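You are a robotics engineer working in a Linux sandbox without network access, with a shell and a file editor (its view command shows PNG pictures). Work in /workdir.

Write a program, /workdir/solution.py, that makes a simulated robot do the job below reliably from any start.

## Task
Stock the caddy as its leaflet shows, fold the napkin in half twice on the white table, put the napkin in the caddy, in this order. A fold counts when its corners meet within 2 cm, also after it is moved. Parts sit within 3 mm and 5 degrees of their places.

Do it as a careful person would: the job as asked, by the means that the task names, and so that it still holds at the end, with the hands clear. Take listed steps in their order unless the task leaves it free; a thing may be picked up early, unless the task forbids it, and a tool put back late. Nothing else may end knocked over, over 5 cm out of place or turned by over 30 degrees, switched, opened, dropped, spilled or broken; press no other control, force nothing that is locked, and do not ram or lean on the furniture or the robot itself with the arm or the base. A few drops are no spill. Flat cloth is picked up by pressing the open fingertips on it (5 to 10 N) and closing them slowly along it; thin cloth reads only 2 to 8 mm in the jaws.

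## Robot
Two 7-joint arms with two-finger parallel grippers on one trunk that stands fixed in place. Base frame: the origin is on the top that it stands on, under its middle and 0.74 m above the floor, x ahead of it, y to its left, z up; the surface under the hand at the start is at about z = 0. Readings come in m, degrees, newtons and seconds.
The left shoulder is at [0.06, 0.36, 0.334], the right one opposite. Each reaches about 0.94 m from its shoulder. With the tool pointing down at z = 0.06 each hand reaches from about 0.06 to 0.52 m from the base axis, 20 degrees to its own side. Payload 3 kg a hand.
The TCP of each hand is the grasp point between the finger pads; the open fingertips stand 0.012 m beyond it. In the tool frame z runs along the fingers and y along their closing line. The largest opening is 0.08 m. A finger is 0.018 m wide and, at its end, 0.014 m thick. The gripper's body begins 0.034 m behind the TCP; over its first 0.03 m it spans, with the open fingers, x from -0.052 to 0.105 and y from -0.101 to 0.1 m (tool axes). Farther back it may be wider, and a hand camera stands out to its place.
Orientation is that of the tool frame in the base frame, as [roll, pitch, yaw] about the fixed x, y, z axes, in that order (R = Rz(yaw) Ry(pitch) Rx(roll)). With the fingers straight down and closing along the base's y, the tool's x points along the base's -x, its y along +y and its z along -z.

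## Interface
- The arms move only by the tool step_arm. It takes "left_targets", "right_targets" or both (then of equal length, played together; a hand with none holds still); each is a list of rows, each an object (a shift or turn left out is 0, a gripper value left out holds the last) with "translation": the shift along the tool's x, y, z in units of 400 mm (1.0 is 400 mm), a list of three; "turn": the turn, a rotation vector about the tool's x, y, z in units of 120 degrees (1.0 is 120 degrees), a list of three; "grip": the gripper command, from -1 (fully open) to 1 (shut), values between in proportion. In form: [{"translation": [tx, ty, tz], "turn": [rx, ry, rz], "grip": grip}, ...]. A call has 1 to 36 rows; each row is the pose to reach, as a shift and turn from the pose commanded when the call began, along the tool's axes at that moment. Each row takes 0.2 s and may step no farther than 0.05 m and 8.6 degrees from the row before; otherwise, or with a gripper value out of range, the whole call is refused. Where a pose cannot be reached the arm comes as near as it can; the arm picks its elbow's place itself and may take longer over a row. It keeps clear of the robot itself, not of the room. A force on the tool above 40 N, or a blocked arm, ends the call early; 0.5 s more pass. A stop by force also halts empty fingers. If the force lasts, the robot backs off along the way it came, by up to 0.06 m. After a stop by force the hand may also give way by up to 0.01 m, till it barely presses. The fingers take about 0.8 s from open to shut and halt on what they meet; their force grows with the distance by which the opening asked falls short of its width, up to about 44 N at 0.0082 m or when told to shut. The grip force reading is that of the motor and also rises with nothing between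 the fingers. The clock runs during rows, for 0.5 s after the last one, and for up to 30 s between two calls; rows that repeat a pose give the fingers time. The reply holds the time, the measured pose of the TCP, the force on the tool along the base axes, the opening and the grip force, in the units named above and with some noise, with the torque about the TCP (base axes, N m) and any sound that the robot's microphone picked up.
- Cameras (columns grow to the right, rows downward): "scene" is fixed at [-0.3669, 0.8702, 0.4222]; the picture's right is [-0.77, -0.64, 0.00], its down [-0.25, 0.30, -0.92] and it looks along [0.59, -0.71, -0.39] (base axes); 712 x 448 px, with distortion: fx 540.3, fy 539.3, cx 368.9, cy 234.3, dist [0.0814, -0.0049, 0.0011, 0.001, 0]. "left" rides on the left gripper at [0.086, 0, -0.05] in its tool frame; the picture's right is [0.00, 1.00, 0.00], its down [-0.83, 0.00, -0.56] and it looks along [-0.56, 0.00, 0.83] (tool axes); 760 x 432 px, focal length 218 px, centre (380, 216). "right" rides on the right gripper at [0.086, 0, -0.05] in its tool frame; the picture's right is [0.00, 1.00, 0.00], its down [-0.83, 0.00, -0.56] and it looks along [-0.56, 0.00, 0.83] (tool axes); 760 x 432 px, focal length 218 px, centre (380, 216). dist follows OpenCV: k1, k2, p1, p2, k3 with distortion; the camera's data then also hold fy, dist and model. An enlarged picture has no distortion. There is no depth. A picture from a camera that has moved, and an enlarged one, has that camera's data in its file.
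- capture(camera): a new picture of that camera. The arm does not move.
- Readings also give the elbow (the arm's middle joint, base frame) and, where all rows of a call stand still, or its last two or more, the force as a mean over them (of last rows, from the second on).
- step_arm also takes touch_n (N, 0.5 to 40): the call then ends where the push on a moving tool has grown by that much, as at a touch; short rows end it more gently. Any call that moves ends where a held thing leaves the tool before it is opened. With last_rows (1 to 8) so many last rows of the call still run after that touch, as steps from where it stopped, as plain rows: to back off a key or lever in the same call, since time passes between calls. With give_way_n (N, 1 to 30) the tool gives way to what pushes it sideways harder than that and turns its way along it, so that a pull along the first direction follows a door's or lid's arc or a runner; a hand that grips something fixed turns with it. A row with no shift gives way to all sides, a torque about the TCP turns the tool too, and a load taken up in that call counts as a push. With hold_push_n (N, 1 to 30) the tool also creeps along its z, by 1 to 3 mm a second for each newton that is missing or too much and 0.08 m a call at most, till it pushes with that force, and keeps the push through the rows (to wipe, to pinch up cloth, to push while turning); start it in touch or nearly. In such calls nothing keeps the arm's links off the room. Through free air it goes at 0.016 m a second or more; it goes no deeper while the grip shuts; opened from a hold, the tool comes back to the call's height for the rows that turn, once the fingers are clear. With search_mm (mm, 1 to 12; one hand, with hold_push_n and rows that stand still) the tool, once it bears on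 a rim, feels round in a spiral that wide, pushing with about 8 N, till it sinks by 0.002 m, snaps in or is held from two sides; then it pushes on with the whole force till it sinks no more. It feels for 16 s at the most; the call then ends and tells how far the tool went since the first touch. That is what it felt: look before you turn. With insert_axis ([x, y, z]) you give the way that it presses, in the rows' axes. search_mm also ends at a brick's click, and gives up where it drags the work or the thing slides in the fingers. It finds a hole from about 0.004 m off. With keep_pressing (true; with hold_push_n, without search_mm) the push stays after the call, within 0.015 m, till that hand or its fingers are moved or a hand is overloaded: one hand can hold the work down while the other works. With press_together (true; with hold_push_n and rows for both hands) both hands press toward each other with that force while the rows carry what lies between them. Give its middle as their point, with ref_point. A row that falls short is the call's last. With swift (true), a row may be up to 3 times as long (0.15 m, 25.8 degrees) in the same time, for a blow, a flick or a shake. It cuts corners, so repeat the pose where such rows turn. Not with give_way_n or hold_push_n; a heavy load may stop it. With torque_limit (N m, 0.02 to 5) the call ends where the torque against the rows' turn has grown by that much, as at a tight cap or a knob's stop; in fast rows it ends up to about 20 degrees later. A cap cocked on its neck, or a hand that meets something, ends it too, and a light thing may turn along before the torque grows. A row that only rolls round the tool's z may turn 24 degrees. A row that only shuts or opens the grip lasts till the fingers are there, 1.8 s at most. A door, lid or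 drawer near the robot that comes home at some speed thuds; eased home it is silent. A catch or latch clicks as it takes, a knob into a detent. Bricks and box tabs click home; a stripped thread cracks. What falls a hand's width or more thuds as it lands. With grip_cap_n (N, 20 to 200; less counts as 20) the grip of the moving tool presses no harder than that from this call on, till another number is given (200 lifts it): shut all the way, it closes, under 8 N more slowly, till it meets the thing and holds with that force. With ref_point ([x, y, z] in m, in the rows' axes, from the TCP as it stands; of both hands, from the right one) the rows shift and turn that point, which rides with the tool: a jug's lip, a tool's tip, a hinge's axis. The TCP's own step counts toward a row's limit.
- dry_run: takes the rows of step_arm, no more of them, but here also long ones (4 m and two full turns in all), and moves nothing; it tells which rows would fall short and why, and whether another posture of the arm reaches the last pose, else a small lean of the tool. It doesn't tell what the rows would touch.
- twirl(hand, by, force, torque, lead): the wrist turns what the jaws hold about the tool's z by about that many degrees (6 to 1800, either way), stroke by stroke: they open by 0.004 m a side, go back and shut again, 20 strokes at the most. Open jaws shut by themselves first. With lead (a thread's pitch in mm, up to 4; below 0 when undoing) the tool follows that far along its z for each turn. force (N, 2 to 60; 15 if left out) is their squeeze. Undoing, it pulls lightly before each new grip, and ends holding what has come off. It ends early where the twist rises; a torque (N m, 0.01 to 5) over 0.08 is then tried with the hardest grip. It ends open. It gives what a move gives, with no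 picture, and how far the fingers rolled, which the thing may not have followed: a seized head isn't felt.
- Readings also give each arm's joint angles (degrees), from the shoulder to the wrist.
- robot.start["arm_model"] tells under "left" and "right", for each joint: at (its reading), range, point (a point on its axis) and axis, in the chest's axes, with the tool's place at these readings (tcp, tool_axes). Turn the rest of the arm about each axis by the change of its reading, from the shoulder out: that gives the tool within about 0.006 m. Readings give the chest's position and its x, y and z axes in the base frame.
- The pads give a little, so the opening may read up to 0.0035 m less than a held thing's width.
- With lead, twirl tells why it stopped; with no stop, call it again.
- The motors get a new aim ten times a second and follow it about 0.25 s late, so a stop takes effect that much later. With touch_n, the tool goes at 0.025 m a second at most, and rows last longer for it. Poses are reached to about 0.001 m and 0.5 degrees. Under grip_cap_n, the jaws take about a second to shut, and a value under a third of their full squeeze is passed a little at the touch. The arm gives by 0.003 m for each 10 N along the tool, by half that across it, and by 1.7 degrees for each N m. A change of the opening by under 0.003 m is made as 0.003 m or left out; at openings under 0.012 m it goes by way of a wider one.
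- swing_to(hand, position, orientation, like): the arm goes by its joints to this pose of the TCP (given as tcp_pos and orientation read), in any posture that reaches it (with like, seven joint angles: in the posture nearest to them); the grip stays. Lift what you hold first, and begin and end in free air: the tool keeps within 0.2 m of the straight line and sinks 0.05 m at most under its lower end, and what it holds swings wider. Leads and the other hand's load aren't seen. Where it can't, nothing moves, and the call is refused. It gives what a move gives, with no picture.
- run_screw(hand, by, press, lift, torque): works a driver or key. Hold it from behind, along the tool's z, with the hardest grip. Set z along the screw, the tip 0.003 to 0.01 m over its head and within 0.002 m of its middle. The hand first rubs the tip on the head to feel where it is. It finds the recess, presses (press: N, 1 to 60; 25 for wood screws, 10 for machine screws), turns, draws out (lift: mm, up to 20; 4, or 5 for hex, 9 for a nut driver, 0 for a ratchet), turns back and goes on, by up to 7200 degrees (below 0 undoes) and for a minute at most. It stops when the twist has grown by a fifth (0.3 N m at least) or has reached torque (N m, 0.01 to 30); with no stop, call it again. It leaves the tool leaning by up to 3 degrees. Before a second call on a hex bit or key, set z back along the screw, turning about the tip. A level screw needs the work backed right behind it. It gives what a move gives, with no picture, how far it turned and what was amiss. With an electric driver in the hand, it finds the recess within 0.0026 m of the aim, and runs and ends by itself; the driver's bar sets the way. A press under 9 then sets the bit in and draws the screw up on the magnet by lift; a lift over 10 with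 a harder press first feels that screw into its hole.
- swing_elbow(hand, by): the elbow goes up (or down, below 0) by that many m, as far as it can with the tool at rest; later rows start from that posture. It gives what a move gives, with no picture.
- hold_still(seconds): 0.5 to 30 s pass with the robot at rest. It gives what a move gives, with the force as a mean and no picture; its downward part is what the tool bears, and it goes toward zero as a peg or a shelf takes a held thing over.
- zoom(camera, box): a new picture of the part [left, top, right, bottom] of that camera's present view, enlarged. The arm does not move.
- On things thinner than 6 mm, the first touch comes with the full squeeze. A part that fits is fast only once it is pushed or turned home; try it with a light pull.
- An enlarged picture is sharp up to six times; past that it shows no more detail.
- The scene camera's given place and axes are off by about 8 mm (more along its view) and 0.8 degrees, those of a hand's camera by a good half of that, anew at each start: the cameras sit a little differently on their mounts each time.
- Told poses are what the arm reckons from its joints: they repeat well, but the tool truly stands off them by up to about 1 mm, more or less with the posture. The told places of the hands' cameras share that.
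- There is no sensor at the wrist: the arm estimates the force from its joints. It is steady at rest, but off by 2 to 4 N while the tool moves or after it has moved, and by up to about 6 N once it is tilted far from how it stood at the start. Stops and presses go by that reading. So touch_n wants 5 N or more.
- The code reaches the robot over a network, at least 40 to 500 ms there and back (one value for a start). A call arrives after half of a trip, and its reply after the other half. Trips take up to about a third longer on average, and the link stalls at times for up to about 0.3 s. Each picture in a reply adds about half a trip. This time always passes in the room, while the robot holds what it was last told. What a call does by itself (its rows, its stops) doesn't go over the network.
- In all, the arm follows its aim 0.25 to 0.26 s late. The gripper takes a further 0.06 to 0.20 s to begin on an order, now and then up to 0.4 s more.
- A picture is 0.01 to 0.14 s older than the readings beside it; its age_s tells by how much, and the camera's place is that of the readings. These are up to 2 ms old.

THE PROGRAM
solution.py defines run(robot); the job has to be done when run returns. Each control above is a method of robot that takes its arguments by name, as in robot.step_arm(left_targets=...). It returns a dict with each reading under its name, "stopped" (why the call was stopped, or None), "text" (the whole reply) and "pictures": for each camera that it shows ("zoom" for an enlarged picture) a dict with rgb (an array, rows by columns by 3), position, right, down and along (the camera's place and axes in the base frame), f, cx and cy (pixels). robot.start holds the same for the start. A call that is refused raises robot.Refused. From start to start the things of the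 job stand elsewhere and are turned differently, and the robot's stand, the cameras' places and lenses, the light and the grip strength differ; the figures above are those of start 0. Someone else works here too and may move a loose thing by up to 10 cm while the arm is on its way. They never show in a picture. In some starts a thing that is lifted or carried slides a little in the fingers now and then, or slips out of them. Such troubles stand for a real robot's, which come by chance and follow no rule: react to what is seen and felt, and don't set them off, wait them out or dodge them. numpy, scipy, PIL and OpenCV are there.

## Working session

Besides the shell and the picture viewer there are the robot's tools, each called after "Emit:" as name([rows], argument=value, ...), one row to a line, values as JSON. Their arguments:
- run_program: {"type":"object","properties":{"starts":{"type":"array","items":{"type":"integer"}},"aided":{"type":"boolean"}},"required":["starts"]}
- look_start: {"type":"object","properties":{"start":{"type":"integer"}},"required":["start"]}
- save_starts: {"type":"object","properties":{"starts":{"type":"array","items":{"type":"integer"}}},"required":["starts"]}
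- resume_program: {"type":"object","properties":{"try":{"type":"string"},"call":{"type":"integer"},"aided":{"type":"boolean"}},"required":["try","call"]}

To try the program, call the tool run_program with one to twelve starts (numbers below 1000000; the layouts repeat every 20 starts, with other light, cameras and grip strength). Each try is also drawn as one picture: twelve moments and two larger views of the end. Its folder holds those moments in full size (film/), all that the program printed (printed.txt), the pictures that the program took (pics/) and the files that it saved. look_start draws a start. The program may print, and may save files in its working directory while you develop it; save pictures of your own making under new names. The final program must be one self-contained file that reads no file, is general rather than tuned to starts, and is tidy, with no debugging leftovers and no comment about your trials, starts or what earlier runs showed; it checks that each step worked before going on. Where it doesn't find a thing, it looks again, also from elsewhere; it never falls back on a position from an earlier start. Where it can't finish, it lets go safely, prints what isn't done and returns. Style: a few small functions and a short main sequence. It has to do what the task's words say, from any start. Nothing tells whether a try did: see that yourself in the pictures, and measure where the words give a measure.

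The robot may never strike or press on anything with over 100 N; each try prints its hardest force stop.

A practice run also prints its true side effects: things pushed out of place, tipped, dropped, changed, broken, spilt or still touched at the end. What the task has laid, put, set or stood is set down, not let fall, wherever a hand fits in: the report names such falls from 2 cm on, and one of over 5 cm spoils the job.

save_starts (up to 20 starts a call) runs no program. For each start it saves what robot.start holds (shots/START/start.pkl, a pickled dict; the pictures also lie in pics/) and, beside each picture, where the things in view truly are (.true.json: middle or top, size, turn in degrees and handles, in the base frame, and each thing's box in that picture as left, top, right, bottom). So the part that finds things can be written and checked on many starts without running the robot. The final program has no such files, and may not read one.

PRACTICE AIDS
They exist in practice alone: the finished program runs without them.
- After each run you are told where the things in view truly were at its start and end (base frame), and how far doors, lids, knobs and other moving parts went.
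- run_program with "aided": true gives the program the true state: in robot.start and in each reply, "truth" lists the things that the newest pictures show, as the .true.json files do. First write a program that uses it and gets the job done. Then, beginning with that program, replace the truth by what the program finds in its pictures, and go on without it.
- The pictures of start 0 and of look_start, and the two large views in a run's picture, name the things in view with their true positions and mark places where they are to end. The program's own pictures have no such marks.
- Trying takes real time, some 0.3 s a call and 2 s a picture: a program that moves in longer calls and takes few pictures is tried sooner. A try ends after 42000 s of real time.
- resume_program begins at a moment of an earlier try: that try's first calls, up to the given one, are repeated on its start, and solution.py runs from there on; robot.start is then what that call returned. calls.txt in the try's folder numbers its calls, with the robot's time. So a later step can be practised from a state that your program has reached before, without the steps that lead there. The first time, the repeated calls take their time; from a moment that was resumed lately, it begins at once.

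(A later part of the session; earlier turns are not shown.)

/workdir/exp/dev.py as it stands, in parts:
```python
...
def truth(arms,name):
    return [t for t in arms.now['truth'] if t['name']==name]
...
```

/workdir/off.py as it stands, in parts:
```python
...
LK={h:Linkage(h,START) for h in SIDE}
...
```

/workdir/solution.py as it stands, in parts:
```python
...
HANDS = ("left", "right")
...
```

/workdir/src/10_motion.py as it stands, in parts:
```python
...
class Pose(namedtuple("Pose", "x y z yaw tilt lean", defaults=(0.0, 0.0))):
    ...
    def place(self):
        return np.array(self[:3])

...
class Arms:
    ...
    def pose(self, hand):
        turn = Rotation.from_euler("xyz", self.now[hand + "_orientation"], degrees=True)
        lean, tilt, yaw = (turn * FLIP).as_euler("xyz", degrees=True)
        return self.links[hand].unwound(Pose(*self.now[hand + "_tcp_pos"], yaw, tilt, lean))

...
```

```bash
cd /workdir && cat exp/dev.py exp/cl.py exp/e7.py build.sh off.py pr.sh sh.sh jl.py mont.py
```

```text
import time, pickle
np.set_printoptions(precision=4, suppress=True, linewidth=200)
LOG=[]
_call=Arms.call
STD=('time_s','left_','right_','chest','left j','right j')
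def _dbg(self,name,**kw):
    t=time.time()
    r=_call(self,name,**kw)
    LOG.append((name,kw,{k:v for k,v in self.now.items() if k not in('pictures','arm_model')}))
    if name in('step_arm','hold_still','swing_to','swing_elbow') and VERB:
        hs=[h for h in HANDS if h+'_targets' in kw or kw.get('hand')==h] or HANDS
        extra=' | '.join(l for l in r['text'].split('\n') if not l.startswith(STD))
        opt={k:v for k,v in kw.items() if 'targets' not in k}
        print(f"#{len(LOG)} t={r['time_s']}",*[f"{h[0]} {self.place(h)} o{r[h+'_orientation']} F{r[h+'_ft_force']} g{self.gap(h)}/{r[h+'_grasp_force']}" for h in hs],opt or '',extra[:170])
    return r
Arms.call=_dbg
VERB=True
def dump():
    pickle.dump(LOG,open('log.pkl','wb'))
def truth(arms,name):
    return [t for t in arms.now['truth'] if t['name']==name]
def run(robot):
    t=time.time()
    try: main(Arms(robot))
    finally:
        dump(); print('real',time.time()-t, time.strftime('%H:%M:%S')); print('.\n'*3+' '*2500)
KEYS= [(0.5487, -0.1106, 0.3148), (0.5551, -0.0698, 0.2702), (0.5526, -0.0891, 0.3403), (0.5119, -0.0772, 0.2455), (0.6273, -0.0347, 0.3399), (0.5533, -0.0859, 0.2898), (0.4854, -0.0008, 0.3099), (0.5508, -0.1007, 0.2924), (0.5492, -0.1087, 0.2578), (0.5919, -0.1164, 0.2392), (0.5491, -0.1075, 0.2732), (0.5564, -0.0925, 0.2858), (0.4851, -0.0014, 0.3195), (0.5563, -0.06, 0.2754), (0.567, -0.0413, 0.3465), (0.4853, -0.0061, 0.2427), (0.523, -0.022, 0.3162), (0.5816, -0.1031, 0.344), (0.5497, -0.1054, 0.3307), (0.55, -0.1029, 0.328)]
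def which(a): return int(np.argmin(np.linalg.norm(np.array(KEYS)-a.place('left'),axis=1)))
def nap(a):
    t=truth(a,'napkin')
    if t:
        c=np.array(t[0]['own_corners'])
        print('   napkin',t[0]['own_corners'],t[0]['lies_open'],t[0]['top_z'],'vu',np.round(1000*np.c_[(c-W)@V,(c-W)@U]).astype(int).tolist())
        return c
def P(*v): return np.array(v,float)
def unit(v): return np.asarray(v,float)/np.linalg.norm(v)
def heading(v): return np.degrees(np.arctan2(v[1],v[0]))
W=P(0.37,-0.145,0);V=unit(P(1,1,0));U=unit(P(-1,1,0));SIDE={'left':1,'right':-1}
def wp(v,u,z): return W+v*V+u*U+z*UP
def pinch(a,g,w=0.03,n=3,push=7,hi=0.12):
    a.travel({h:[(at(xy,hi),R,w),(at(xy,0.019),None,w)] for h,(xy,R) in g.items()})
    a.grip(list(g),[w]*5+list(np.linspace(w,0,n+1)[1:]),hold_push_n=push)
def top(a,xy=(0.44,-0.15),z=0.3):
    a.travel({'left':[(at(a.place('left'),0.15),None),(np.array([0.33,0.12,0.3]),down(-45),0.08)],'right':[(at(a.place('right'),0.15),None),(at(xy,z),down(0,30),0.08)]})
    a.call('zoom',camera='right',box=[200,30,560,330]); return nap(a)
def stretch(a,most):
    u=unit(a.place('left')-a.place('right')); d=(most-np.linalg.norm(a.place('left')-a.place('right')))/2
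    a.travel({h:[(a.place(h)+SIDE[h]*d*u,None)] for h in HANDS},speed=0.025,touch_n=5)
    d=np.linalg.norm(a.place('left')-a.place('right'))
    a.call('hold_still',seconds=0.5)
    print('dist',d); return d
def nap(a):
    t=truth(a,'napkin')
    if t:
        c=np.array(t[0]['own_corners'])
        print('   napkin',t[0]['own_corners'],t[0]['lies_open'],t[0]['top_z'],'vu',np.round(1000*np.c_[(c-W)@V,(c-W)@U]).astype(int).tolist())
        return c
def P(*v): return np.array(v,float)
def unit(v): return np.asarray(v,float)/np.linalg.norm(v)
def heading(v): return np.degrees(np.arctan2(v[1],v[0]))
W=P(0.37,-0.145,0);V=unit(P(1,1,0));U=unit(P(-1,1,0));SIDE={'left':1,'right':-1}
def wp(v,u,z): return W+v*V+u*U+z*UP
def pinch(a,g,w=0.03,n=3,push=7,hi=0.12):
    a.travel({h:[(at(xy,hi),R,w),(at(xy,0.019),None,w)] for h,(xy,R) in g.items()})
    a.grip(list(g),[w]*5+list(np.linspace(w,0,n+1)[1:]),hold_push_n=push)
def top(a,xy=(0.44,-0.15),z=0.3):
    a.travel({'left':[(at(a.place('left'),0.15),None),(np.array([0.33,0.12,0.3]),down(-45),0.08)],'right':[(at(a.place('right'),0.15),None),(at(xy,z),down(0,30),0.08)]})
    a.call('zoom',camera='right',box=[200,30,560,330]); return nap(a)
def stretch(a,most):
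    u=unit(a.place('left')-a.place('right')); d=(most-np.linalg.norm(a.place('left')-a.place('right')))/2
    a.travel({h:[(a.place(h)+SIDE[h]*d*u,None)] for h in HANDS},speed=0.025,touch_n=5)
    d=np.linalg.norm(a.place('left')-a.place('right'))
    a.call('hold_still',seconds=0.5)
    print('dist',d); return d
def show(a,name):
    a.call('zoom',camera='right',box=[230,170,530,340])
    print('    ',name,[(t['centre'],t['tilt'],t['yaw'],t['foot_top_z']) for t in truth(a,name)])
def put(a,name,src,dst,zg,w,Rp,Rq,rise,seat,off,cap=False):
    h='right'; print('---',name)
    a.travel({h:[(at(a.place(h),0.16),None),(at(src,0.16),Rp,w+0.016),(at(src,zg+0.045),None)]})
    a.call('zoom',camera='right',box=[230,120,530,290])
    a.move(h,at(src,zg),speed=0.1)
    a.grip([h],[0])
    dst=P(*dst)+off
    z=zg+rise
    a.travel({h:[(at(src,z+0.012),None),(at(dst,z+0.012),Rq)]})
    show(a,name)
    a.move(h,at(dst,z+0.003),speed=0.05)
    r=a.move(h,at(dst,zg+seat-0.003),speed=0.02,touch_n=6)
    ax=list(Rq.inv().apply(-UP))
    if a.place(h)[2]>z-0.003:
        a.grip([h],[None]*3,hold_push_n=8,search_mm=5,insert_axis=ax)
    if cap:
        a.grip([h],[None]*8,hold_push_n=28,insert_axis=ax)
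    a.grip([h],[w+0.012])
    a.move(h,a.place(h)+0.05*UP)
    show(a,name)
def main(a):
    s=which(a)
    if s==4:
        a.travel({'right':[(P(0.4,-0.22,0.25),down(0))],'left':[(P(0.4,0.0,0.36),down(-90,-56))]})
        for yaw in (0,90,-90):
            a.move('right',[0.4,-0.22,0.25],down(yaw)); a.call('zoom',camera='left',box=[250,140,510,290])
        a.move('left',[0.33,0.12,0.3],down(-45))
    off={4:P(0,0),1:P(0.0015,0),2:P(0,0.003)}[s]
    H=[(0.475,-0.52+y) for y in(.0862,.0288,-.0288,-.0862)]
    put(a,'white salt shaker',(.402,-.447),H[0],0.052,0.035,down(-90),down(-90),0.016,0,off)
    put(a,'black pepper shaker',(.402,-.52),H[1],0.052,0.035,down(-90),down(-90),0.016,0,off)
    put(a,'hot sauce bottle',(.402,-.593),H[2],0.112,0.022,down(-90),down(-90),0.016,0,off)
    put(a,'honey pot',(.328,-.56),H[3],0.048,0.045,down(-115),down(-115),0.016,0,off)
    put(a,'honey pot lid',(.328,-.48),H[3],0.034,0.016,down(-115),down(-115),0.05,0.044,off)
    put(a,'steel shaker cap',(.254,-.447),H[0],0.022,0.034,down(0,18),down(60,18),0.068,0.056,off,True)
    put(a,'steel shaker cap',(.254,-.52),H[1],0.022,0.034,down(0,18),down(60,18),0.068,0.056,off,True)
    put(a,'black sauce cap',(.254,-.593),H[2],0.022,0.024,down(-90),down(-90),0.115,0.1,off,True)
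    a.move('right',[0.42,-0.52,0.2],down(0,20)); a.call('capture',camera='right')
#!/bin/bash
cat src/[0-8]*.py exp/dev.py "$1" > solution.py && python3 -m py_compile solution.py && date
import glob,pickle,json,sys,time
for f in sorted(glob.glob('src/[0-8]*.py')): exec(compile(open(f).read(),f,'exec'))
np.set_printoptions(precision=2,suppress=True,linewidth=200)
START=pickle.load(open('shots/0/start.pkl','rb'))
LK={h:Linkage(h,START) for h in SIDE}
def loadpic(f):
    from PIL import Image
    p={k:(np.array(v) if isinstance(v,list) else v) for k,v in json.load(open(f[:-4]+'.json')).items()}
    p['rgb']=np.array(Image.open(f).convert('RGB'));return p
#!/bin/bash
for d in "$@"; do for f in runs/$d*/printed.txt; do echo "== $f"; grep -v '^[. ]*$' $f | cut -c1-${W:-280}; done; done
#!/bin/bash
W=600 ./pr.sh "$@" | sed -E "s/o\[[^]]*\] //g; s/stopped in row ([0-9]+) \((left|right) hand\): the force on the tool changed by as much.*/TOUCH/; s/, 'insert_axis': \[[^]]*\]//; s/stops so far: [0-9]+, the hardest at [0-9]+ N//" | cut -c1-${C:-260}
import pickle,sys,glob
for f in sorted(glob.glob(f'runs/{sys.argv[1]}*/log.pkl')):
    print(f)
    for i,(n,kw,r) in enumerate(pickle.load(open(f,'rb'))):
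        if n in('step_arm','swing_to','swing_elbow'):
            for h in ('left','right'):
                if h+'_targets' in kw or kw.get('hand')==h: print(i+1,h[0],r[h+'_tcp_pos'],r[h+'_joint angles'],'elb',r[h+'_elbow'])
            if 'leant' in r['text']: print(r['stopped'],[l for l in r['text'].split('\n') if 'leant' in l])
import sys,glob
from PIL import Image, ImageDraw
def mont(files,out,cols=2,W=760,rot=0):
    ims=[Image.open(f).convert('RGB') for f in files]
    H=max(int(W*i.height/i.width) for i in ims)
    rows=(len(ims)+cols-1)//cols
    im=Image.new('RGB',(W*cols,H*rows))
    for k,(i,f) in enumerate(zip(ims,files)):
        j=i.resize((W,int(W*i.height/i.width)),Image.LANCZOS).rotate(rot)
        ImageDraw.Draw(j).text((3,3),f.split('/')[-1],fill=(0,255,0))
        im.paste(j,((k%cols)*W,(k//cols)*H))
    im.save(out,quality=90)
if __name__=='__main__':
    mont(sys.argv[3:],'view/m.jpg',int(sys.argv[1]),int(sys.argv[2]))
```

```bash
cd /workdir && python3 - <<'E'
import json,glob
t=json.load(open(glob.glob('shots/0/pics/*left*.true.json')[0])) if glob.glob('shots/0/pics/*left*.true.json') else None
print(glob.glob('shots/0/*')+glob.glob('shots/0/pics/*'))
for f in glob.glob('shots/0/**/*.true.json',recursive=True):
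    d=json.load(open(f))
    d=d if isinstance(d,list) else d.get('things',d)
    for x in d:
        if 'napkin' in x['name']: print(f,x)
E
ls runs/006_start6 runs/006_start6/pics runs/005_start0/pics; cat exp/e6.py; ./sh.sh 006 | head -40
```

```text
['shots/0/start.pkl', 'shots/0/pics', 'shots/0/pics/000_scene.png', 'shots/0/pics/000_left.json', 'shots/0/pics/000_left.png', 'shots/0/pics/000_scene.json', 'shots/0/pics/000_scene.true.json', 'shots/0/pics/000_right.true.json', 'shots/0/pics/000_right.png', 'shots/0/pics/000_left.true.json', 'shots/0/pics/000_right.json']
shots/0/pics/000_scene.true.json {'name': 'napkin', 'centre': [0.411, -0.239, 0.024], 'corners': [[0.364, -0.354, 0.004], [0.427, -0.335, 0.037], [0.502, -0.132, 0.001], [0.403, -0.113, 0.015]], 'top_z': 0.069, 'own_corners': [[0.364, -0.354, 0.004], [0.411, -0.261, 0.001], [0.502, -0.132, 0.001], [0.342, -0.228, 0.006]], 'lies_open': 0.22, 'box': [394, 155, 447, 190]}
shots/0/pics/000_right.true.json {'name': 'napkin', 'centre': [0.411, -0.239, 0.024], 'corners': [[0.364, -0.354, 0.004], [0.427, -0.335, 0.037], [0.502, -0.132, 0.001], [0.403, -0.113, 0.015]], 'top_z': 0.069, 'own_corners': [[0.364, -0.354, 0.004], [0.411, -0.261, 0.001], [0.502, -0.132, 0.001], [0.342, -0.228, 0.006]], 'lies_open': 0.22, 'box': [444, 75, 619, 193]}
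shots/0/pics/000_left.true.json {'name': 'napkin', 'centre': [0.411, -0.239, 0.024], 'corners': [[0.364, -0.354, 0.004], [0.427, -0.335, 0.037], [0.502, -0.132, 0.001], [0.403, -0.113, 0.015]], 'top_z': 0.069, 'own_corners': [[0.364, -0.354, 0.004], [0.411, -0.261, 0.001], [0.502, -0.132, 0.001], [0.342, -0.228, 0.006]], 'lies_open': 0.22, 'box': [185, 0, 384, 102]}
runs/005_start0/pics:
000_left.json
000_left.png
000_right.json
000_right.png
000_scene.json
000_scene.png
004_zoom.json
004_zoom.png
009_right.json
009_right.png
013_left.json
013_left.png
018_scene.json
018_scene.png
019_right.json
019_right.png
025_zoom.json
025_zoom.png

runs/006_start6:
calls.txt
film
film.png
log.pkl
pics
printed.txt
solution.py

runs/006_start6/pics:
021_zoom.json
021_zoom.png
031_right.json
031_right.png
041_right.json
041_right.png
046_scene.json
046_scene.png
047_right.json
047_right.png
052_zoom.json
052_zoom.png
053_zoom.json
053_zoom.png
def nap(a):
    t=truth(a,'napkin')
    if t:
        c=np.array(t[0]['own_corners'])
        print('   napkin',t[0]['own_corners'],t[0]['lies_open'],t[0]['top_z'],'vu',np.round(1000*np.c_[(c-W)@V,(c-W)@U]).astype(int).tolist())
        return c
def P(*v): return np.array(v,float)
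def unit(v): return np.asarray(v,float)/np.linalg.norm(v)
def heading(v): return np.degrees(np.arctan2(v[1],v[0]))
W=P(0.37,-0.145,0);V=unit(P(1,1,0));U=unit(P(-1,1,0));SIDE={'left':1,'right':-1}
def wp(v,u,z): return W+v*V+u*U+z*UP
def pinch(a,g,w=0.03,n=3,push=7,hi=0.12):
    a.travel({h:[(at(xy,hi),R,w),(at(xy,0.019),None,w)] for h,(xy,R) in g.items()})
    a.grip(list(g),[w]*5+list(np.linspace(w,0,n+1)[1:]),hold_push_n=push)
def top(a,xy=(0.44,-0.15),z=0.3):
    a.travel({'left':[(at(a.place('left'),0.15),None),(np.array([0.33,0.12,0.3]),down(-45),0.08)],'right':[(at(a.place('right'),0.15),None),(at(xy,z),down(0,30),0.08)]})
    a.call('zoom',camera='right',box=[200,30,560,330]); return nap(a)
def stretch(a,most):
    u=unit(a.place('left')-a.place('right')); d=(most-np.linalg.norm(a.place('left')-a.place('right')))/2
    a.travel({h:[(a.place(h)+SIDE[h]*d*u,None)] for h in HANDS},speed=0.025,touch_n=5)
    d=np.linalg.norm(a.place('left')-a.place('right'))
    a.call('hold_still',seconds=0.5)
    print('dist',d); return d
def pin(a,h,xy,R,w=0.035,n=10,push=6,**kw):
    for k in range(3):
        a.travel({h:[(at(xy,0.1 if k==0 else 0.04),R,w),(at(xy,0.019),None,w)]})
        a.grip([h],[w]*5+list(np.linspace(w,0,n+1)[1:]),hold_push_n=push,**kw)
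        a.move(h,at(xy,0.04),gap=0)
        if a.gap(h)>0.001: return True
def main(a):
    c=nap(a)
    a.call('swing_to',hand='left',position=[0.33,0.05,0.25],orientation=[180,0,135],like=[48,-20,0,150,0,50,0])
    a.move('right',[0.45,-0.4,0.2],down(45,0))
    pin(a,'left',c[1][:2]+P(0.02,0.012),down(30))
    a.move('left',P(0.21,-0.03,0.08),down(-45))
    a.call('capture',camera='right'); c=nap(a)
    a.move('right',[0.38,-0.3,0.15],down(80,0))
    pin(a,'right',c[0][:2]+P(0.003,0.024),down(85))
    a.call('capture',camera='right'); nap(a)
    a.travel({h:[(wp(-0.12,SIDE[h]*0.135,0.1),down(45-SIDE[h]*45)),(wp(-0.1,SIDE[h]*0.135,0.38),None)] for h in HANDS})
    d=stretch(a,0.36)/2-0.007
    a.call('capture',camera='scene');a.call('capture',camera='right'); nap(a)
    a.travel({h:[(wp(-0.1,SIDE[h]*d,0.38),None),(wp(-0.17,SIDE[h]*d,0.35),None),(wp(-0.14,SIDE[h]*d,0.27),None),(wp(0.11,SIDE[h]*d,0.03),None),(wp(0.16,SIDE[h]*d,0.018),None)] for h in HANDS},speed=0.15)
    a.grip(HANDS,[0.035])
    top(a)
    a.call('zoom',camera='right',box=[330,130,430,230])
== runs/006_start6/printed.txt
   napkin [[0.303, -0.286, 0.001], [0.255, -0.159, 0.001], [0.4, 0.118, 0.007], [0.326, -0.182, 0.029]] 0.3 0.052 vu [[-147, -52], [-91, 71], [207, 165], [-57, 5]]
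#1 t=37.7 l [0.3299 0.0497 0.2503] F[1.7, -0.4, 0.4] g0.0798/0.0 {'hand': 'left', 'position': [0.33, 0.05, 0.25], 'orientation': [180, 0, 135], 'like': [48, -20, 0, 150, 0, 50, 0]} 
#2 t=40.5 r [ 0.4509 -0.3992  0.2012] F[0.6, 1.0, -0.1] g0.08/0.0  
#3 t=43.7 l [ 0.2748 -0.1482  0.0198] F[0.6, -0.8, 0.6] g0.0354/0.0  
#4 t=47.5 l [ 0.2751 -0.1488  0.0142] F[-0.3, -2.1, 6.0] g0.0017/40.9 {'hold_push_n': 6} 
#5 t=48.5 l [ 0.2746 -0.1459  0.037 ] F[-0.4, -1.1, 0.1] g0.0017/41.3  
#6 t=51.1 l [ 0.2097 -0.0307  0.0797] F[-0.4, -2.5, -0.1] g0.0016/40.3  
   napkin [[0.273, -0.289, 0.001], [0.219, -0.03, 0.035], [0.41, 0.112, 0.006], [0.22, -0.085, 0.037]] 0.33 0.077 vu [[-170, -33], [-25, 188], [210, 153], [-64, 148]]
#8 t=53.0 r [ 0.38   -0.2995  0.1493] F[-0.2, 0.3, 1.5] g0.08/0.1  
#9 t=55.2 r [ 0.3056 -0.275   0.1138] F[0.2, -0.9, -0.7] g0.0348/0.2  right hand out of reach, approached as far as the arm can: row 3 (row 3: the arm would meet the robot's body; short by 0.004 m and 0.0 degrees)
#10 t=58.8 r [ 0.3058 -0.2744  0.098 ] F[-1.1, -0.3, 0.4] g0.0/31.8 {'hold_push_n': 6} 
#11 t=59.8 r [ 0.275  -0.2654  0.0403] F[0.0, 0.1, 1.9] g0.0/31.6  
#12 t=62.6 r [ 0.2762 -0.2653  0.0189] F[-0.3, 1.0, -0.9] g0.035/0.1  
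#13 t=67.4 r [ 0.2757 -0.2653  0.0124] F[0.2, 1.1, 7.8] g0.0021/41.3 {'hold_push_n': 6} 
#14 t=68.3 r [ 0.2764 -0.2647  0.0385] F[0.3, -0.8, -1.1] g0.0021/41.6  
   napkin [[0.274, -0.287, 0.046], [0.219, -0.03, 0.036], [0.41, 0.111, 0.006], [0.218, -0.086, 0.038]] 0.32 0.078 vu [[-168, -33], [-25, 188], [209, 153], [-66, 149]]
#16 t=70.8 l [ 0.1935 -0.1307  0.1824] F[4.2, -4.8, -1.2] g0.0016/41.4 r [ 0.3856 -0.3187  0.205 ] F[-4.2, 5.3, -2.7] g0.0022/41.1  left hand out of reach, approached as far as the arm can: row 9 (row 9: the arm would meet the other arm; short by 0.025 m and 0
#17 t=72.0 l [ 0.1929 -0.1301  0.1831] F[4.0, -4.0, 0.0] g0.0016/41.2 r [ 0.3866 -0.32    0.2051] F[-3.4, 2.2, -0.3] g0.0022/40.9 {'touch_n': 5} TOUCH
#18 t=73.1 l [ 0.1929 -0.1301  0.1822] F[5.2, -4.8, -0.8] g0.0016/40.7 r [ 0.3866 -0.3199  0.205 ] F[-3.6, 2.1, -0.5] g0.0022/41.7 {'seconds': 0.5} 
dist 0.27215014238467705
   napkin [[0.387, -0.342, 0.212], [0.199, -0.139, 0.138], [0.271, -0.009, 0.009], [0.375, -0.182, 0.001]] 0.28 0.213 vu [[-127, -151], [-117, 125], [26, 166], [-23, -30]]
#21 t=75.0 l [ 0.1938 -0.1305  0.195 ] F[3.3, -4.9, -0.1] g0.0016/40.5 r [ 0.3873 -0.319   0.23  ] F[-3.2, 3.3, -2.4] g0.0022/41.6  left hand out of reach, approached as far as the arm can: row 1 (row 1: the arm would meet the other arm; short by 0.015 m and 0
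#22 t=76.7 l [ 0.1934 -0.1305  0.1954] F[0.6, -1.6, -0.2] g0.0346/0.1 r [ 0.3869 -0.319   0.2301] F[-0.4, -0.1, -0.6] g0.0352/0.0  
#23 t=80.3 l [0.3285 0.122  0.3006] F[-0.3, -0.7, -0.6] g0.0796/0.1 r [ 0.4423 -0.1502  0.3002] F[0.8, -2.9, 0.3] g0.0798/0.0  
   napkin [[0.449, -0.338, 0.001], [0.212, -0.157, 0.001], [0.256, -0.022, 0.004], [0.39, -0.209, 0.001]] 0.34 0.054 vu [[-81, -192], [-120, 103], [6, 168], [-31, -59]]
real 293.48732352256775 10:54:43
```

View /workdir/start0/pics/000_left.png

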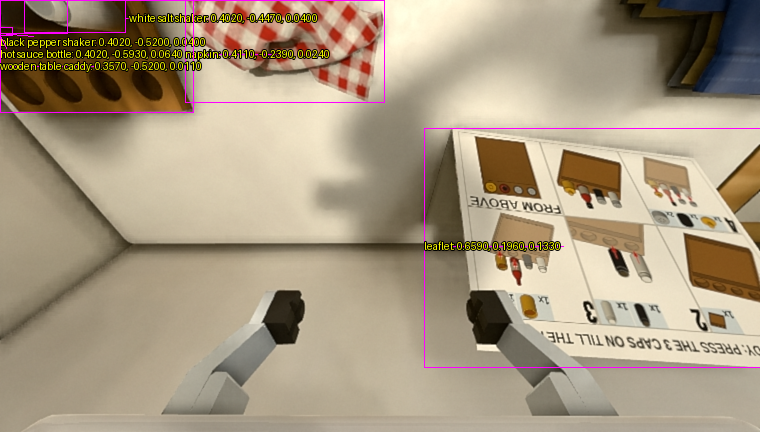

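```bash
cd /workdir && ls runs/003_start6/pics runs/004_start6/pics && python3 mont.py 2 760 runs/005_start0/pics/004_zoom.png runs/006_start6/pics/021_zoom.png runs/006_start6/pics/046_scene.png runs/006_start6/pics/052_zoom.png; cat exp/e5.py | tail -32; ./sh.sh 005_start0 005_start1 | cut -c1-250
```

```text
runs/003_start6/pics:
000_left.json
000_left.png
000_right.json
000_right.png
000_scene.json
000_scene.png
007_left.json
007_left.png
009_left.json
009_left.png
010_right.json
010_right.png
013_right.json
013_right.png
018_right.json
018_right.png
019_zoom.json
019_zoom.png

runs/004_start6/pics:
020_zoom.json
020_zoom.png
028_left.json
028_left.png
034_right.json
034_right.png
037_scene.json
037_scene.png
040_scene.json
040_scene.png
044_right.json
044_right.png
048_zoom.json
048_zoom.png
def pinch(a,g,w=0.03,n=3,push=7,hi=0.12):
    a.travel({h:[(at(xy,hi),R,w),(at(xy,0.019),None,w)] for h,(xy,R) in g.items()})
    a.grip(list(g),[w]*5+list(np.linspace(w,0,n+1)[1:]),hold_push_n=push)
def top(a,xy=(0.44,-0.15),z=0.3):
    a.travel({'left':[(at(a.place('left'),0.15),None),(np.array([0.33,0.12,0.3]),down(-45),0.08)],'right':[(at(a.place('right'),0.15),None),(at(xy,z),down(0,30),0.08)]})
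    a.call('zoom',camera='right',box=[200,30,560,330]); return nap(a)
def stretch(a,most):
    u=unit(a.place('left')-a.place('right')); d=(most-np.linalg.norm(a.place('left')-a.place('right')))/2
    a.travel({h:[(a.place(h)+SIDE[h]*d*u,None)] for h in HANDS},speed=0.025,touch_n=5)
    d=np.linalg.norm(a.place('left')-a.place('right'))
    a.call('hold_still',seconds=0.5)
    print('dist',d); return d
def main(a):
    s=which(a); c=nap(a)
    a.move('left',[0.33,0.12,0.3],down(-45))
    top(a)
    gl={0:P(0.485,-0.143),1:P(0.455,-0.135),2:P(0.475,-0.18),3:P(0.445,-0.133),4:P(0.485,-0.143),5:P(0.455,-0.135)}[s]
    gr=P(0.378,-0.343)
    a.move('right',at(gr,0.2),down(45))
    pinch(a,{'right':(gr,down(45))})
    a.call('capture',camera='right')
    pinch(a,{'left':(gl,down(-135))})
    a.call('capture',camera='left'); nap(a)
    a.travel({h:[(at(a.place(h),0.15),None),(wp(-0.12,SIDE[h]*0.13,0.33),down(45-SIDE[h]*90))] for h in HANDS})
    d=stretch(a,0.46)/2-0.005
    a.call('capture',camera='scene');a.call('capture',camera='right'); nap(a)
    if s<4:
        a.travel({h:[(wp(-0.14,SIDE[h]*d,0.28),None),(wp(-0.1,SIDE[h]*d,0.2),None),(wp(0.12,SIDE[h]*d,0.02),None),(wp(0.14,SIDE[h]*d,0.02),None)] for h in HANDS},speed=0.15)
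    else:
        a.travel({h:[(wp(-0.0,SIDE[h]*d,0.28),None),(wp(0,SIDE[h]*d,0.02),None)] for h in HANDS},speed=0.15)
    a.grip(HANDS,[0.03])
    top(a)
== runs/005_start0/printed.txt
   napkin [[0.364, -0.354, 0.004], [0.411, -0.261, 0.001], [0.502, -0.132, 0.001], [0.342, -0.228, 0.006]] 0.22 0.069 vu [[-152, -144], [-53, -111], [103, -84], [-78, -39]]
#1 t=2.3 l [0.3296 0.1199 0.2997] F[1.2, -0.9, 0.0] g0.0799/0.1  
#2 t=5.5 l [0.33   0.1203 0.3   ] F[0.7, 0.1, -0.6] g0.0799/0.1 r [ 0.439  -0.1493  0.2994] F[0.6, 0.6, 1.3] g0.0799/0.0  
   napkin [[0.364, -0.354, 0.004], [0.411, -0.261, 0.001], [0.502, -0.132, 0.001], [0.342, -0.228, 0.006]] 0.22 0.069 vu [[-152, -144], [-53, -111], [103, -84], [-78, -39]]
#4 t=7.6 r [ 0.3772 -0.3437  0.2004] F[0.1, 0.4, -1.5] g0.0799/0.0  
#5 t=9.5 r [ 0.3785 -0.3431  0.0193] F[-1.0, -0.6, 0.3] g0.0301/0.0  
#6 t=11.3 r [ 0.3788 -0.3433  0.0144] F[-0.2, -0.1, 0.4] g0.02/0.1 {'hold_push_n': 7}  | stopped in row 6 (right hand): the force on the tool passed its limit at 63 N (the readings are from after the stop); the commanded
#8 t=15.0 l [ 0.4852 -0.1435  0.0188] F[0.2, 0.5, 1.4] g0.0302/0.2  
#9 t=23.0 l [ 0.486  -0.1441  0.0138] F[-0.1, 0.9, 6.9] g0.002/12.3 {'hold_push_n': 7} 
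   napkin [[0.367, -0.359, 0.001], [0.411, -0.261, 0.001], [0.494, -0.136, 0.014], [0.339, -0.247, 0.001]] 0.21 0.059 vu [[-153, -149], [-53, -111], [94, -81], [-94, -50]]
#11 t=26.9 l [ 0.1908 -0.1369  0.3258] F[-0.4, -0.3, 0.0] g0.0018/12.1 r [ 0.3759 -0.3221  0.33  ] F[-0.7, 0.5, -2.2] g0.02/0.1  
#12 t=31.5 l [ 0.1212 -0.0679  0.3244] F[-0.6, -0.5, 1.5] g0.0018/12.0 r [ 0.4458 -0.3924  0.3311] F[-0.7, -0.2, -0.9] g0.02/0.1 {'touch_n': 5} 
#13 t=32.6 l [ 0.1214 -0.0679  0.3243] F[-0.3, -0.6, 1.4] g0.0018/11.8 r [ 0.4457 -0.3923  0.3313] F[-0.6, -0.3, -1.1] g0.02/0.0 {'seconds': 0.5} 
dist 0.459031916101702
   napkin [[0.222, -0.195, 0.002], [0.151, -0.07, 0.001], [0.114, -0.061, 0.325], [0.123, -0.098, 0.001]] 0.11 0.325 vu [[-140, 69], [-102, 208], [-122, 240], [-141, 208]]
#16 t=36.7 l [0.31   0.1139 0.0196] F[-1.3, 0.5, -0.6] g0.0018/12.1 r [ 0.6284 -0.2043  0.0203] F[-1.1, -0.4, 1.0] g0.02/0.0  
#17 t=37.9 l [0.3098 0.1138 0.0196] F[-1.2, 0.2, -0.8] g0.0299/0.1 r [ 0.6283 -0.2043  0.0212] F[-0.8, -0.5, 0.3] g0.0301/0.1  
#18 t=43.0 l [0.3291 0.1199 0.3007] F[-0.4, 0.1, 0.3] g0.0796/0.0 r [ 0.4406 -0.1501  0.2999] F[0.4, -1.0, 2.2] g0.0797/0.0  
   napkin [[0.196, -0.183, 0.001], [0.169, -0.065, 0.001], [0.318, 0.124, 0.007], [0.113, -0.103, 0.001]] 0.26 0.064 vu [[-150, 96], [-86, 199], [153, 227], [-152, 211]]
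real 294.72533988952637 10:47:08
== runs/005_start1/printed.txt
   napkin [[0.364, -0.354, 0.004], [0.411, -0.261, 0.001], [0.502, -0.132, 0.001], [0.342, -0.228, 0.006]] 0.22 0.069 vu [[-152, -144], [-53, -111], [103, -84], [-78, -39]]
#1 t=2.2 l [0.3297 0.1197 0.2998] F[-0.2, -1.4, 0.0] g0.0801/0.0  
#2 t=6.6 l [0.3302 0.1198 0.3003] F[-0.3, -0.8, -0.2] g0.0801/0.0 r [ 0.4399 -0.151   0.3004] F[0.0, 1.8, -1.7] g0.0801/0.1  
   napkin [[0.364, -0.354, 0.004], [0.411, -0.261, 0.001], [0.502, -0.132, 0.001], [0.342, -0.228, 0.006]] 0.22 0.069 vu [[-152, -144], [-53, -111], [103, -84], [-78, -39]]
#4 t=9.6 r [ 0.378  -0.3424  0.1997] F[0.0, 1.1, -0.8] g0.0801/0.1  
#5 t=11.3 r [ 0.3783 -0.3424  0.0188] F[-1.2, 0.0, -0.7] g0.03/0.1  
#6 t=13.2 r [ 0.3784 -0.3427  0.0147] F[-0.2, 0.2, 0.9] g0.0201/0.1 {'hold_push_n': 7}  | stopped in row 6 (right hand): the force on the tool passed its limit at 54 N (the readings are from after the stop); the commanded
#8 t=17.6 l [ 0.455  -0.1357  0.0188] F[-0.3, -0.6, 0.7] g0.0303/0.0  
#9 t=25.4 l [ 0.4551 -0.1355  0.014 ] F[-0.5, -1.1, 7.3] g0.0/4.4 {'hold_push_n': 7} 
   napkin [[0.369, -0.359, 0.001], [0.411, -0.261, 0.001], [0.514, -0.147, 0.001], [0.34, -0.25, 0.001]] 0.22 0.061 vu [[-152, -151], [-53, -111], [100, -103], [-95, -53]]
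#11 t=29.5 l [ 0.1924 -0.1403  0.3274] F[1.5, -0.7, -1.0] g0.0/4.6 r [ 0.3762 -0.3215  0.3296] F[0.8, -0.7, -1.3] g0.0201/0.1  
#12 t=34.5 l [ 0.1207 -0.0693  0.3264] F[2.0, -1.4, 0.4] g0.0/4.4 r [ 0.4486 -0.3931  0.3301] F[-0.5, 0.5, -1.7] g0.0201/0.1 {'touch_n': 5} 
#13 t=35.6 l [ 0.1208 -0.0693  0.3263] F[2.0, -1.4, 0.4] g0.0/4.2 r [ 0.4486 -0.393   0.3301] F[-0.5, 0.4, -1.6] g0.0201/0.1 {'seconds': 0.5} 
dist 0.4608454621670913
   napkin [[0.371, -0.363, 0.005], [0.411, -0.261, 0.001], [0.513, -0.147, 0.001], [0.34, -0.25, 0.001]] 0.22 0.06 vu [[-153, -155], [-53, -111], [100, -103], [-95, -53]]
#16 t=39.9 l [0.3092 0.1146 0.0214] F[-2.6, -1.1, -0.1] g0.0/4.3 r [ 0.6289 -0.2044  0.0211] F[0.3, -0.3, -1.3] g0.0201/0.1  
#17 t=41.2 l [0.3094 0.1148 0.0211] F[-2.7, -1.1, -0.8] g0.03/0.1 r [ 0.6288 -0.2041  0.0214] F[0.5, 0.0, -1.2] g0.03/0.1  
#18 t=46.6 l [0.3298 0.1197 0.3005] F[-0.4, 0.5, -1.1] g0.0801/0.0 r [ 0.4388 -0.1504  0.2991] F[0.5, 2.4, -1.2] g0.0798/0.1  
   napkin [[0.371, -0.363, 0.005], [0.411, -0.261, 0.001], [0.513, -0.147, 0.001], [0.34, -0.25, 0.001]] 0.22 0.06 vu [[-153, -155], [-53, -111], [100, -103], [-95, -53]]
real 218.8858413696289 10:45:52
```

View /workdir/view/m.jpg

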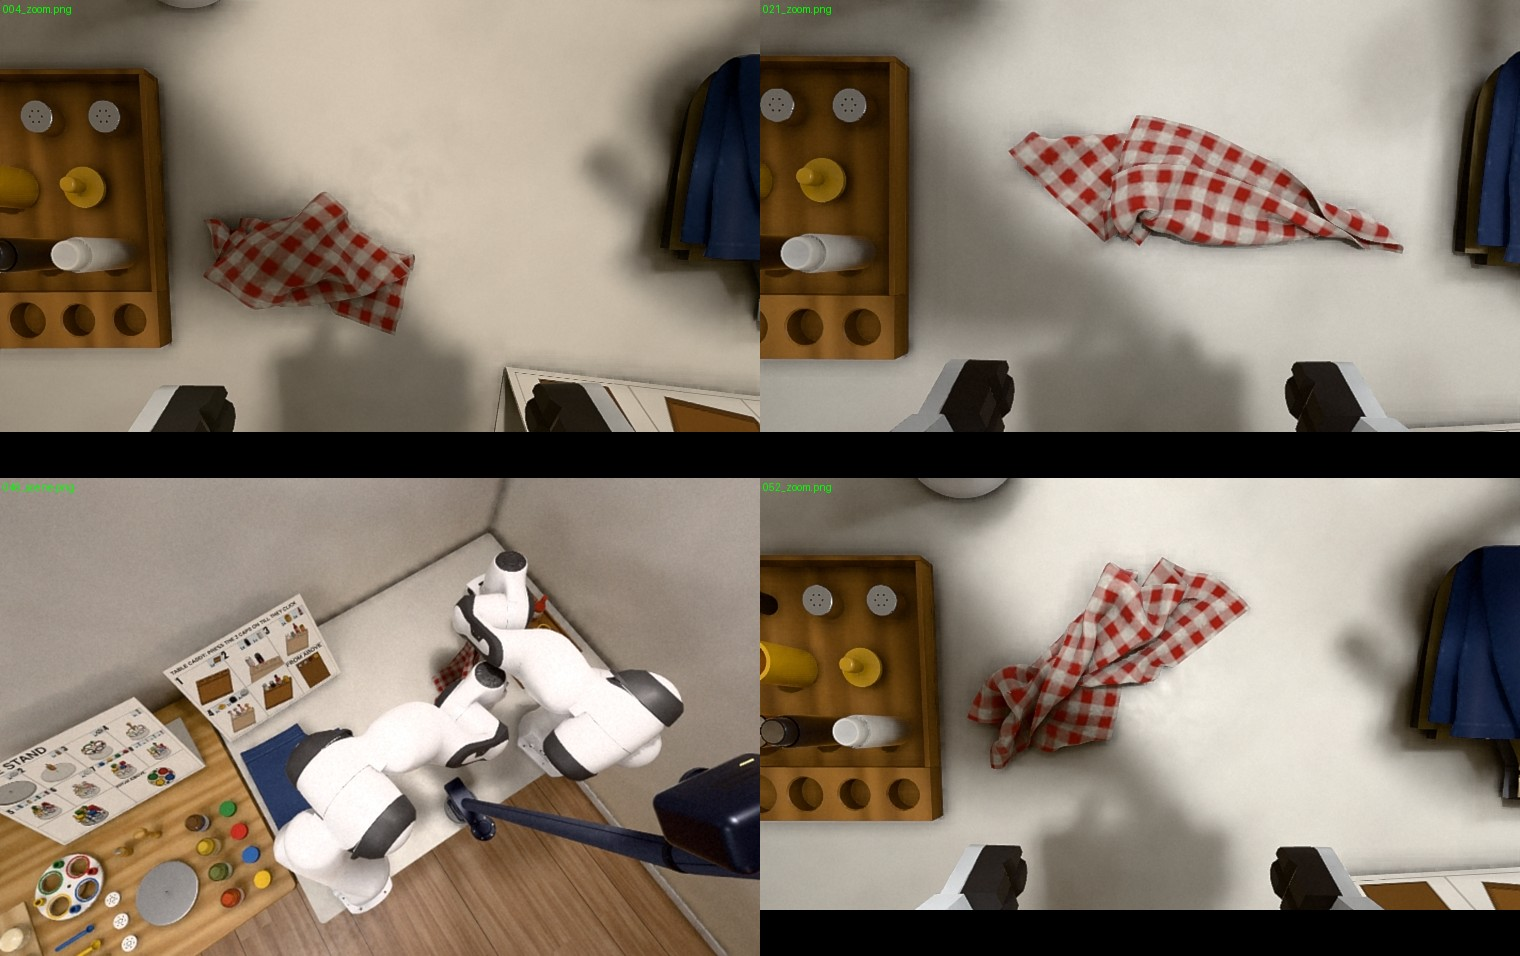

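```bash
cd /workdir && mkdir -p exp/old && mv exp/e[2-7].py exp/cl.py exp/old/ && python3 - <<'E'
s=open('exp/dev.py').read()
s=s.replace("hs=[h for h in HANDS if h+'_targets' in kw or kw.get('hand')==h] or HANDS","hs=[h for h in SIDE if h+'_targets' in kw or kw.get('hand')==h] or SIDE")
s=s.replace("""{h[0]} {self.place(h)} o{r[h+'_orientation']} F""","""{h[0]} {self.pose(h).place} {np.round(self.pose(h)[3:]).astype(int)} F""")
s=s.replace("a.place('left')","a.pose('left').place")
s=s.replace("opt={k:v for k,v in kw.items() if 'targets' not in k}","opt={k:v for k,v in kw.items() if 'targets' not in k and k not in('position','orientation','like','hand','insert_axis')}")
s+='''
def P(*v): return np.array(v,float)
def nap(a):
    t=truth(a,'napkin')
    if t:
        c=np.array(t[0]['own_corners'])
        print('   napkin',t[0]['own_corners'],t[0]['lies_open'],t[0]['top_z'])
        return c
'''
open('exp/dev.py','w').write(s)
E
python3 - <<'E'
import json,glob,numpy as np
for s in range(20):
    got={}
    for f in glob.glob(f'/workdir/shots/{s}/pics/*.true.json'):
        d=json.load(open(f)); d=d if isinstance(d,list) else d.get('things',d)
        for x in d: got[x['name']]=x
    l=got['leaflet']
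    if s==0: print(l); print(list(got))
    print(s,{k:v for k,v in l.items() if k in('centre','yaw','size')})
E
```

```text
{'name': 'leaflet', 'centre': [0.659, 0.196, 0.133], 'size': [0.42, 0.193, 0.265], 'yaw': -97.0, 'tilt': 0, 'foot_top_z': [0.0, 0.265], 'box': [424, 128, 760, 367]}
['white salt shaker', 'black pepper shaker', 'hot sauce bottle', 'honey pot', 'honey pot lid', 'steel shaker cap', 'black sauce cap', 'napkin', 'white table', 'caddy', 'wooden table caddy', 'leaflet']
0 {'centre': [0.659, 0.196, 0.133], 'size': [0.42, 0.193, 0.265], 'yaw': -97.0}
1 {'centre': [0.632, 0.268, 0.133], 'size': [0.42, 0.193, 0.265], 'yaw': -95.0}
2 {'centre': [0.632, 0.228, 0.133], 'size': [0.42, 0.193, 0.265], 'yaw': -94.0}
3 {'centre': [0.643, 0.222, 0.133], 'size': [0.42, 0.193, 0.265], 'yaw': -90.0}
4 {'centre': [0.649, 0.197, 0.133], 'size': [0.42, 0.193, 0.265], 'yaw': -92.0}
5 {'centre': [0.651, 0.173, 0.133], 'size': [0.42, 0.193, 0.265], 'yaw': -89.0}
6 {'centre': [0.67, 0.295, 0.133], 'size': [0.42, 0.193, 0.265], 'yaw': -87.0}
7 {'centre': [0.639, 0.263, 0.133], 'size': [0.42, 0.193, 0.265], 'yaw': -93.0}
8 {'centre': [0.66, 0.186, 0.133], 'size': [0.42, 0.193, 0.265], 'yaw': -88.0}
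9 {'centre': [0.626, 0.28, 0.133], 'size': [0.42, 0.193, 0.265], 'yaw': -89.0}Traceback (most recent call last):
  File "<stdin>", line 7, in <module>
KeyError: 'leaflet'
```

```bash
cd /workdir && cat kin.py; python3 jl.py 006 | tail -12;  python3 jl.py 005_start0 | sed -n 10,16p; python3 -c "
from off import *
print(LK['left'].model['range'],LK['right'].model['range'])"
```

```text
import pickle,numpy as np,glob
from scipy.spatial.transform import Rotation as R
np.set_printoptions(precision=1,suppress=True,linewidth=200)
M=pickle.load(open('shots/0/start.pkl','rb'))['arm_model']
def fk(h,q):
    m=M[h];Rm=np.eye(3);t=np.array([0,0,0.334]);ax=[];pt=[]
    for i in range(7):
        a=np.array(m['axis'][i]);p=np.array(m['point'][i])
        ax.append(Rm@a);pt.append(Rm@p+t)
        r=R.from_rotvec(a/np.linalg.norm(a)*np.radians(q[i]-m['at'][i])).as_matrix()
        t=t+Rm@(p-r@p);Rm=Rm@r
    p=Rm@np.array(m['tcp'])+t;T=Rm@np.array(m['tool_axes']).T
    ax=np.array(ax);pt=np.array(pt)
    J=np.vstack([np.cross(ax,p-pt).T,ax.T])
    return p,R.from_matrix(T),J,pt
def swivel(h,q):
    _,_,_,pt=fk(h,q);u=pt[4]-pt[0];u/=np.linalg.norm(u);e=pt[3]-pt[0];e-=u*(e@u)
    z=np.array([0,0,1.])-u*u[2];z/=np.linalg.norm(z)
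    return np.degrees(np.arctan2(np.cross(z,e)@u,z@e))
def ik(h,q,p,T,W=np.ones(7),it=6):
    q=np.array(q,float)
    for _ in range(it):
        p0,T0,J,_=fk(h,q);e=np.r_[p-p0,(T*T0.inv()).as_rotvec()]
        q+=np.degrees(W*(J.T@np.linalg.solve((J*W)@J.T+1e-6*np.eye(6),e)))
    return q
def moves(pat):
    for f in sorted(glob.glob(f'runs/{pat}*/log.pkl')):
        prev=None
        for i,(n,kw,r) in enumerate(pickle.load(open(f,'rb'))):
            if prev and n=='step_arm' and not r['stopped']:
                for h in('left','right'):
                    if h+'_targets' in kw:
                        q0=np.array(prev[h+'_joint angles']);q1=np.array(r[h+'_joint angles'])
                        if abs(q0-q1).max()>4: yield f,i+1,h,q0,q1,kw[h+'_targets']
            prev=r
if __name__=='__main__':
    import sys
    for f,i,h,q0,q1,rows in moves(sys.argv[1]):
        p0,T0,_,_=fk(h,q0);q=q0
        for r in rows: q=ik(h,q,p0+T0.apply(np.array(r['translation'])*.4),T0*R.from_rotvec(np.array(r['turn'])*120,degrees=True))
        print(f[5:15],i,h[0],len(rows),q0[:3],'->',q1[:3],'minnorm',q[:3],'swivel %.0f -> %.0f (mn %.0f)'%(swivel(h,q0),swivel(h,q1),swivel(h,q)))
def skel(h,q):
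    p,T,_,pt=fk(h,q);X,Y,Z=T.as_matrix().T
    return {'base':(pt[0]-[0,0,.33],pt[0]),'upper':(pt[0],pt[2]),'elb':(pt[2],pt[3]),'fore':(pt[3],pt[4]),'fore2':(pt[4]+0.384*_ax(h,q),pt[4]),'wrist':(pt[4],p-0.207*Z),'l7':(p-0.26*Z,p-0.1*Z),'hand':(p-0.065*Z-0.07*Y,p-0.065*Z+0.07*Y),'cam':(p-0.09*Z,p-0.055*Z+0.09*X),'fing':(p-0.04*Z,p)}
def _ax(h,q):
    _,_,J,pt=fk(h,q);a=J[3:,4]; return a*np.sign(a@(pt[3]-pt[4]))
def sd(a,b):
    t=np.linspace(0,1,25)[:,None];A=a[0]+t*(a[1]-a[0]);B=b[0]+t*(b[1]-b[0])
    return np.linalg.norm(A[:,None]-B,axis=2).min()
def near(ql,qr,n=3):
    L,Rr=skel('left',ql),skel('right',qr)
    return sorted((round(float(sd(a,b)),3),i,j) for i,a in L.items() for j,b in Rr.items())[:n]
13 r [0.2757, -0.2653, 0.0124] [-74.1, -31.6, 128.3, 166.8, 106.6, 25.4, -134.2] elb [0.065, -0.1411, 0.5761]
14 r [0.2764, -0.2647, 0.0385] [-70.4, -21.0, 121.7, 170.3, 95.1, 17.9, -127.1] elb [0.074, -0.1911, 0.6131]
16 l [0.1935, -0.1307, 0.1824] [52.8, 6.8, 21.9, 135.3, -4.4, 38.2, 77.4] elb [0.104, 0.2509, 0.6391]
16 r [0.3856, -0.3187, 0.205] [-45.0, -45.4, 59.5, 163.5, 48.2, 55.1, -117.8] elb [-0.0283, -0.171, 0.5861]
17 l [0.1929, -0.1301, 0.1831] [52.8, 6.5, 22.0, 135.7, -4.5, 37.7, 77.5] elb [0.103, 0.2519, 0.6391]
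17 r [0.3866, -0.32, 0.2051] [-45.1, -45.0, 59.3, 163.3, 47.8, 54.9, -117.9] elb [-0.026, -0.1729, 0.5869]
21 l [0.1938, -0.1305, 0.195] [52.5, 5.1, 22.2, 135.2, -3.1, 39.6, 76.3] elb [0.0989, 0.2579, 0.6419]
21 r [0.3873, -0.319, 0.23] [-20.2, -34.5, 30.8, 164.4, 22.5, 48.4, -99.9] elb [-0.0382, -0.2789, 0.6349]
22 l [0.1934, -0.1305, 0.1954] [52.5, 5.0, 22.2, 135.3, -3.2, 39.4, 76.4] elb [0.098, 0.259, 0.6421]
22 r [0.3869, -0.319, 0.2301] [-20.2, -34.6, 30.8, 164.5, 22.6, 48.4, -99.9] elb [-0.0388, -0.2789, 0.634]
23 l [0.3285, 0.122, 0.3006] [41.6, -31.6, 0.0, 154.3, -0.1, 57.7, -3.0] elb [-0.0108, 0.423, 0.6461]
23 r [0.4423, -0.1502, 0.3002] [-43.3, -0.6, 66.5, 121.6, 12.2, 86.8, 19.5] elb [0.133, -0.325, 0.6499]
11 l [0.1908, -0.1369, 0.3258] [60.4, -5.4, 14.6, 125.6, 1.2, 59.8, 29.3] elb [0.067, 0.306, 0.6561]
11 r [0.3759, -0.3221, 0.33] [12.8, -42.7, -5.5, 157.2, -4.2, 65.5, -124.9] elb [-0.088, -0.4019, 0.6219]
12 l [0.1212, -0.0679, 0.3244] [67.1, -19.9, 14.0, 140.3, 5.3, 59.3, 32.2] elb [0.0291, 0.382, 0.6582]
12 r [0.4458, -0.3924, 0.3311] [9.9, -29.0, -13.6, 147.0, -7.6, 61.7, -133.6] elb [-0.0188, -0.393, 0.649]
16 l [0.31, 0.1139, 0.0196] [42.6, 17.9, 0.0, 161.2, -8.4, 1.1, 5.6] elb [0.189, 0.2412, 0.61]
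16 r [0.6284, -0.2043, 0.0203] [21.0, 37.6, -5.2, 116.2, 6.9, 26.5, -124.3] elb [0.3029, -0.275, 0.534]
17 l [0.3098, 0.1138, 0.0196] [42.9, 17.9, -0.2, 161.2, -8.1, 1.0, 6.0] elb [0.189, 0.2412, 0.61]
[[-164.  164.]
 [ -99.   99.]
 [-164.  164.]
 [   6.  174.]
 [-164.  164.]
 [ -33.  179.]
 [-209.  119.]] [[-164.  164.]
 [ -99.   99.]
 [-164.  164.]
 [   6.  174.]
 [-164.  164.]
 [ -33.  179.]
 [-209.  119.]]
```

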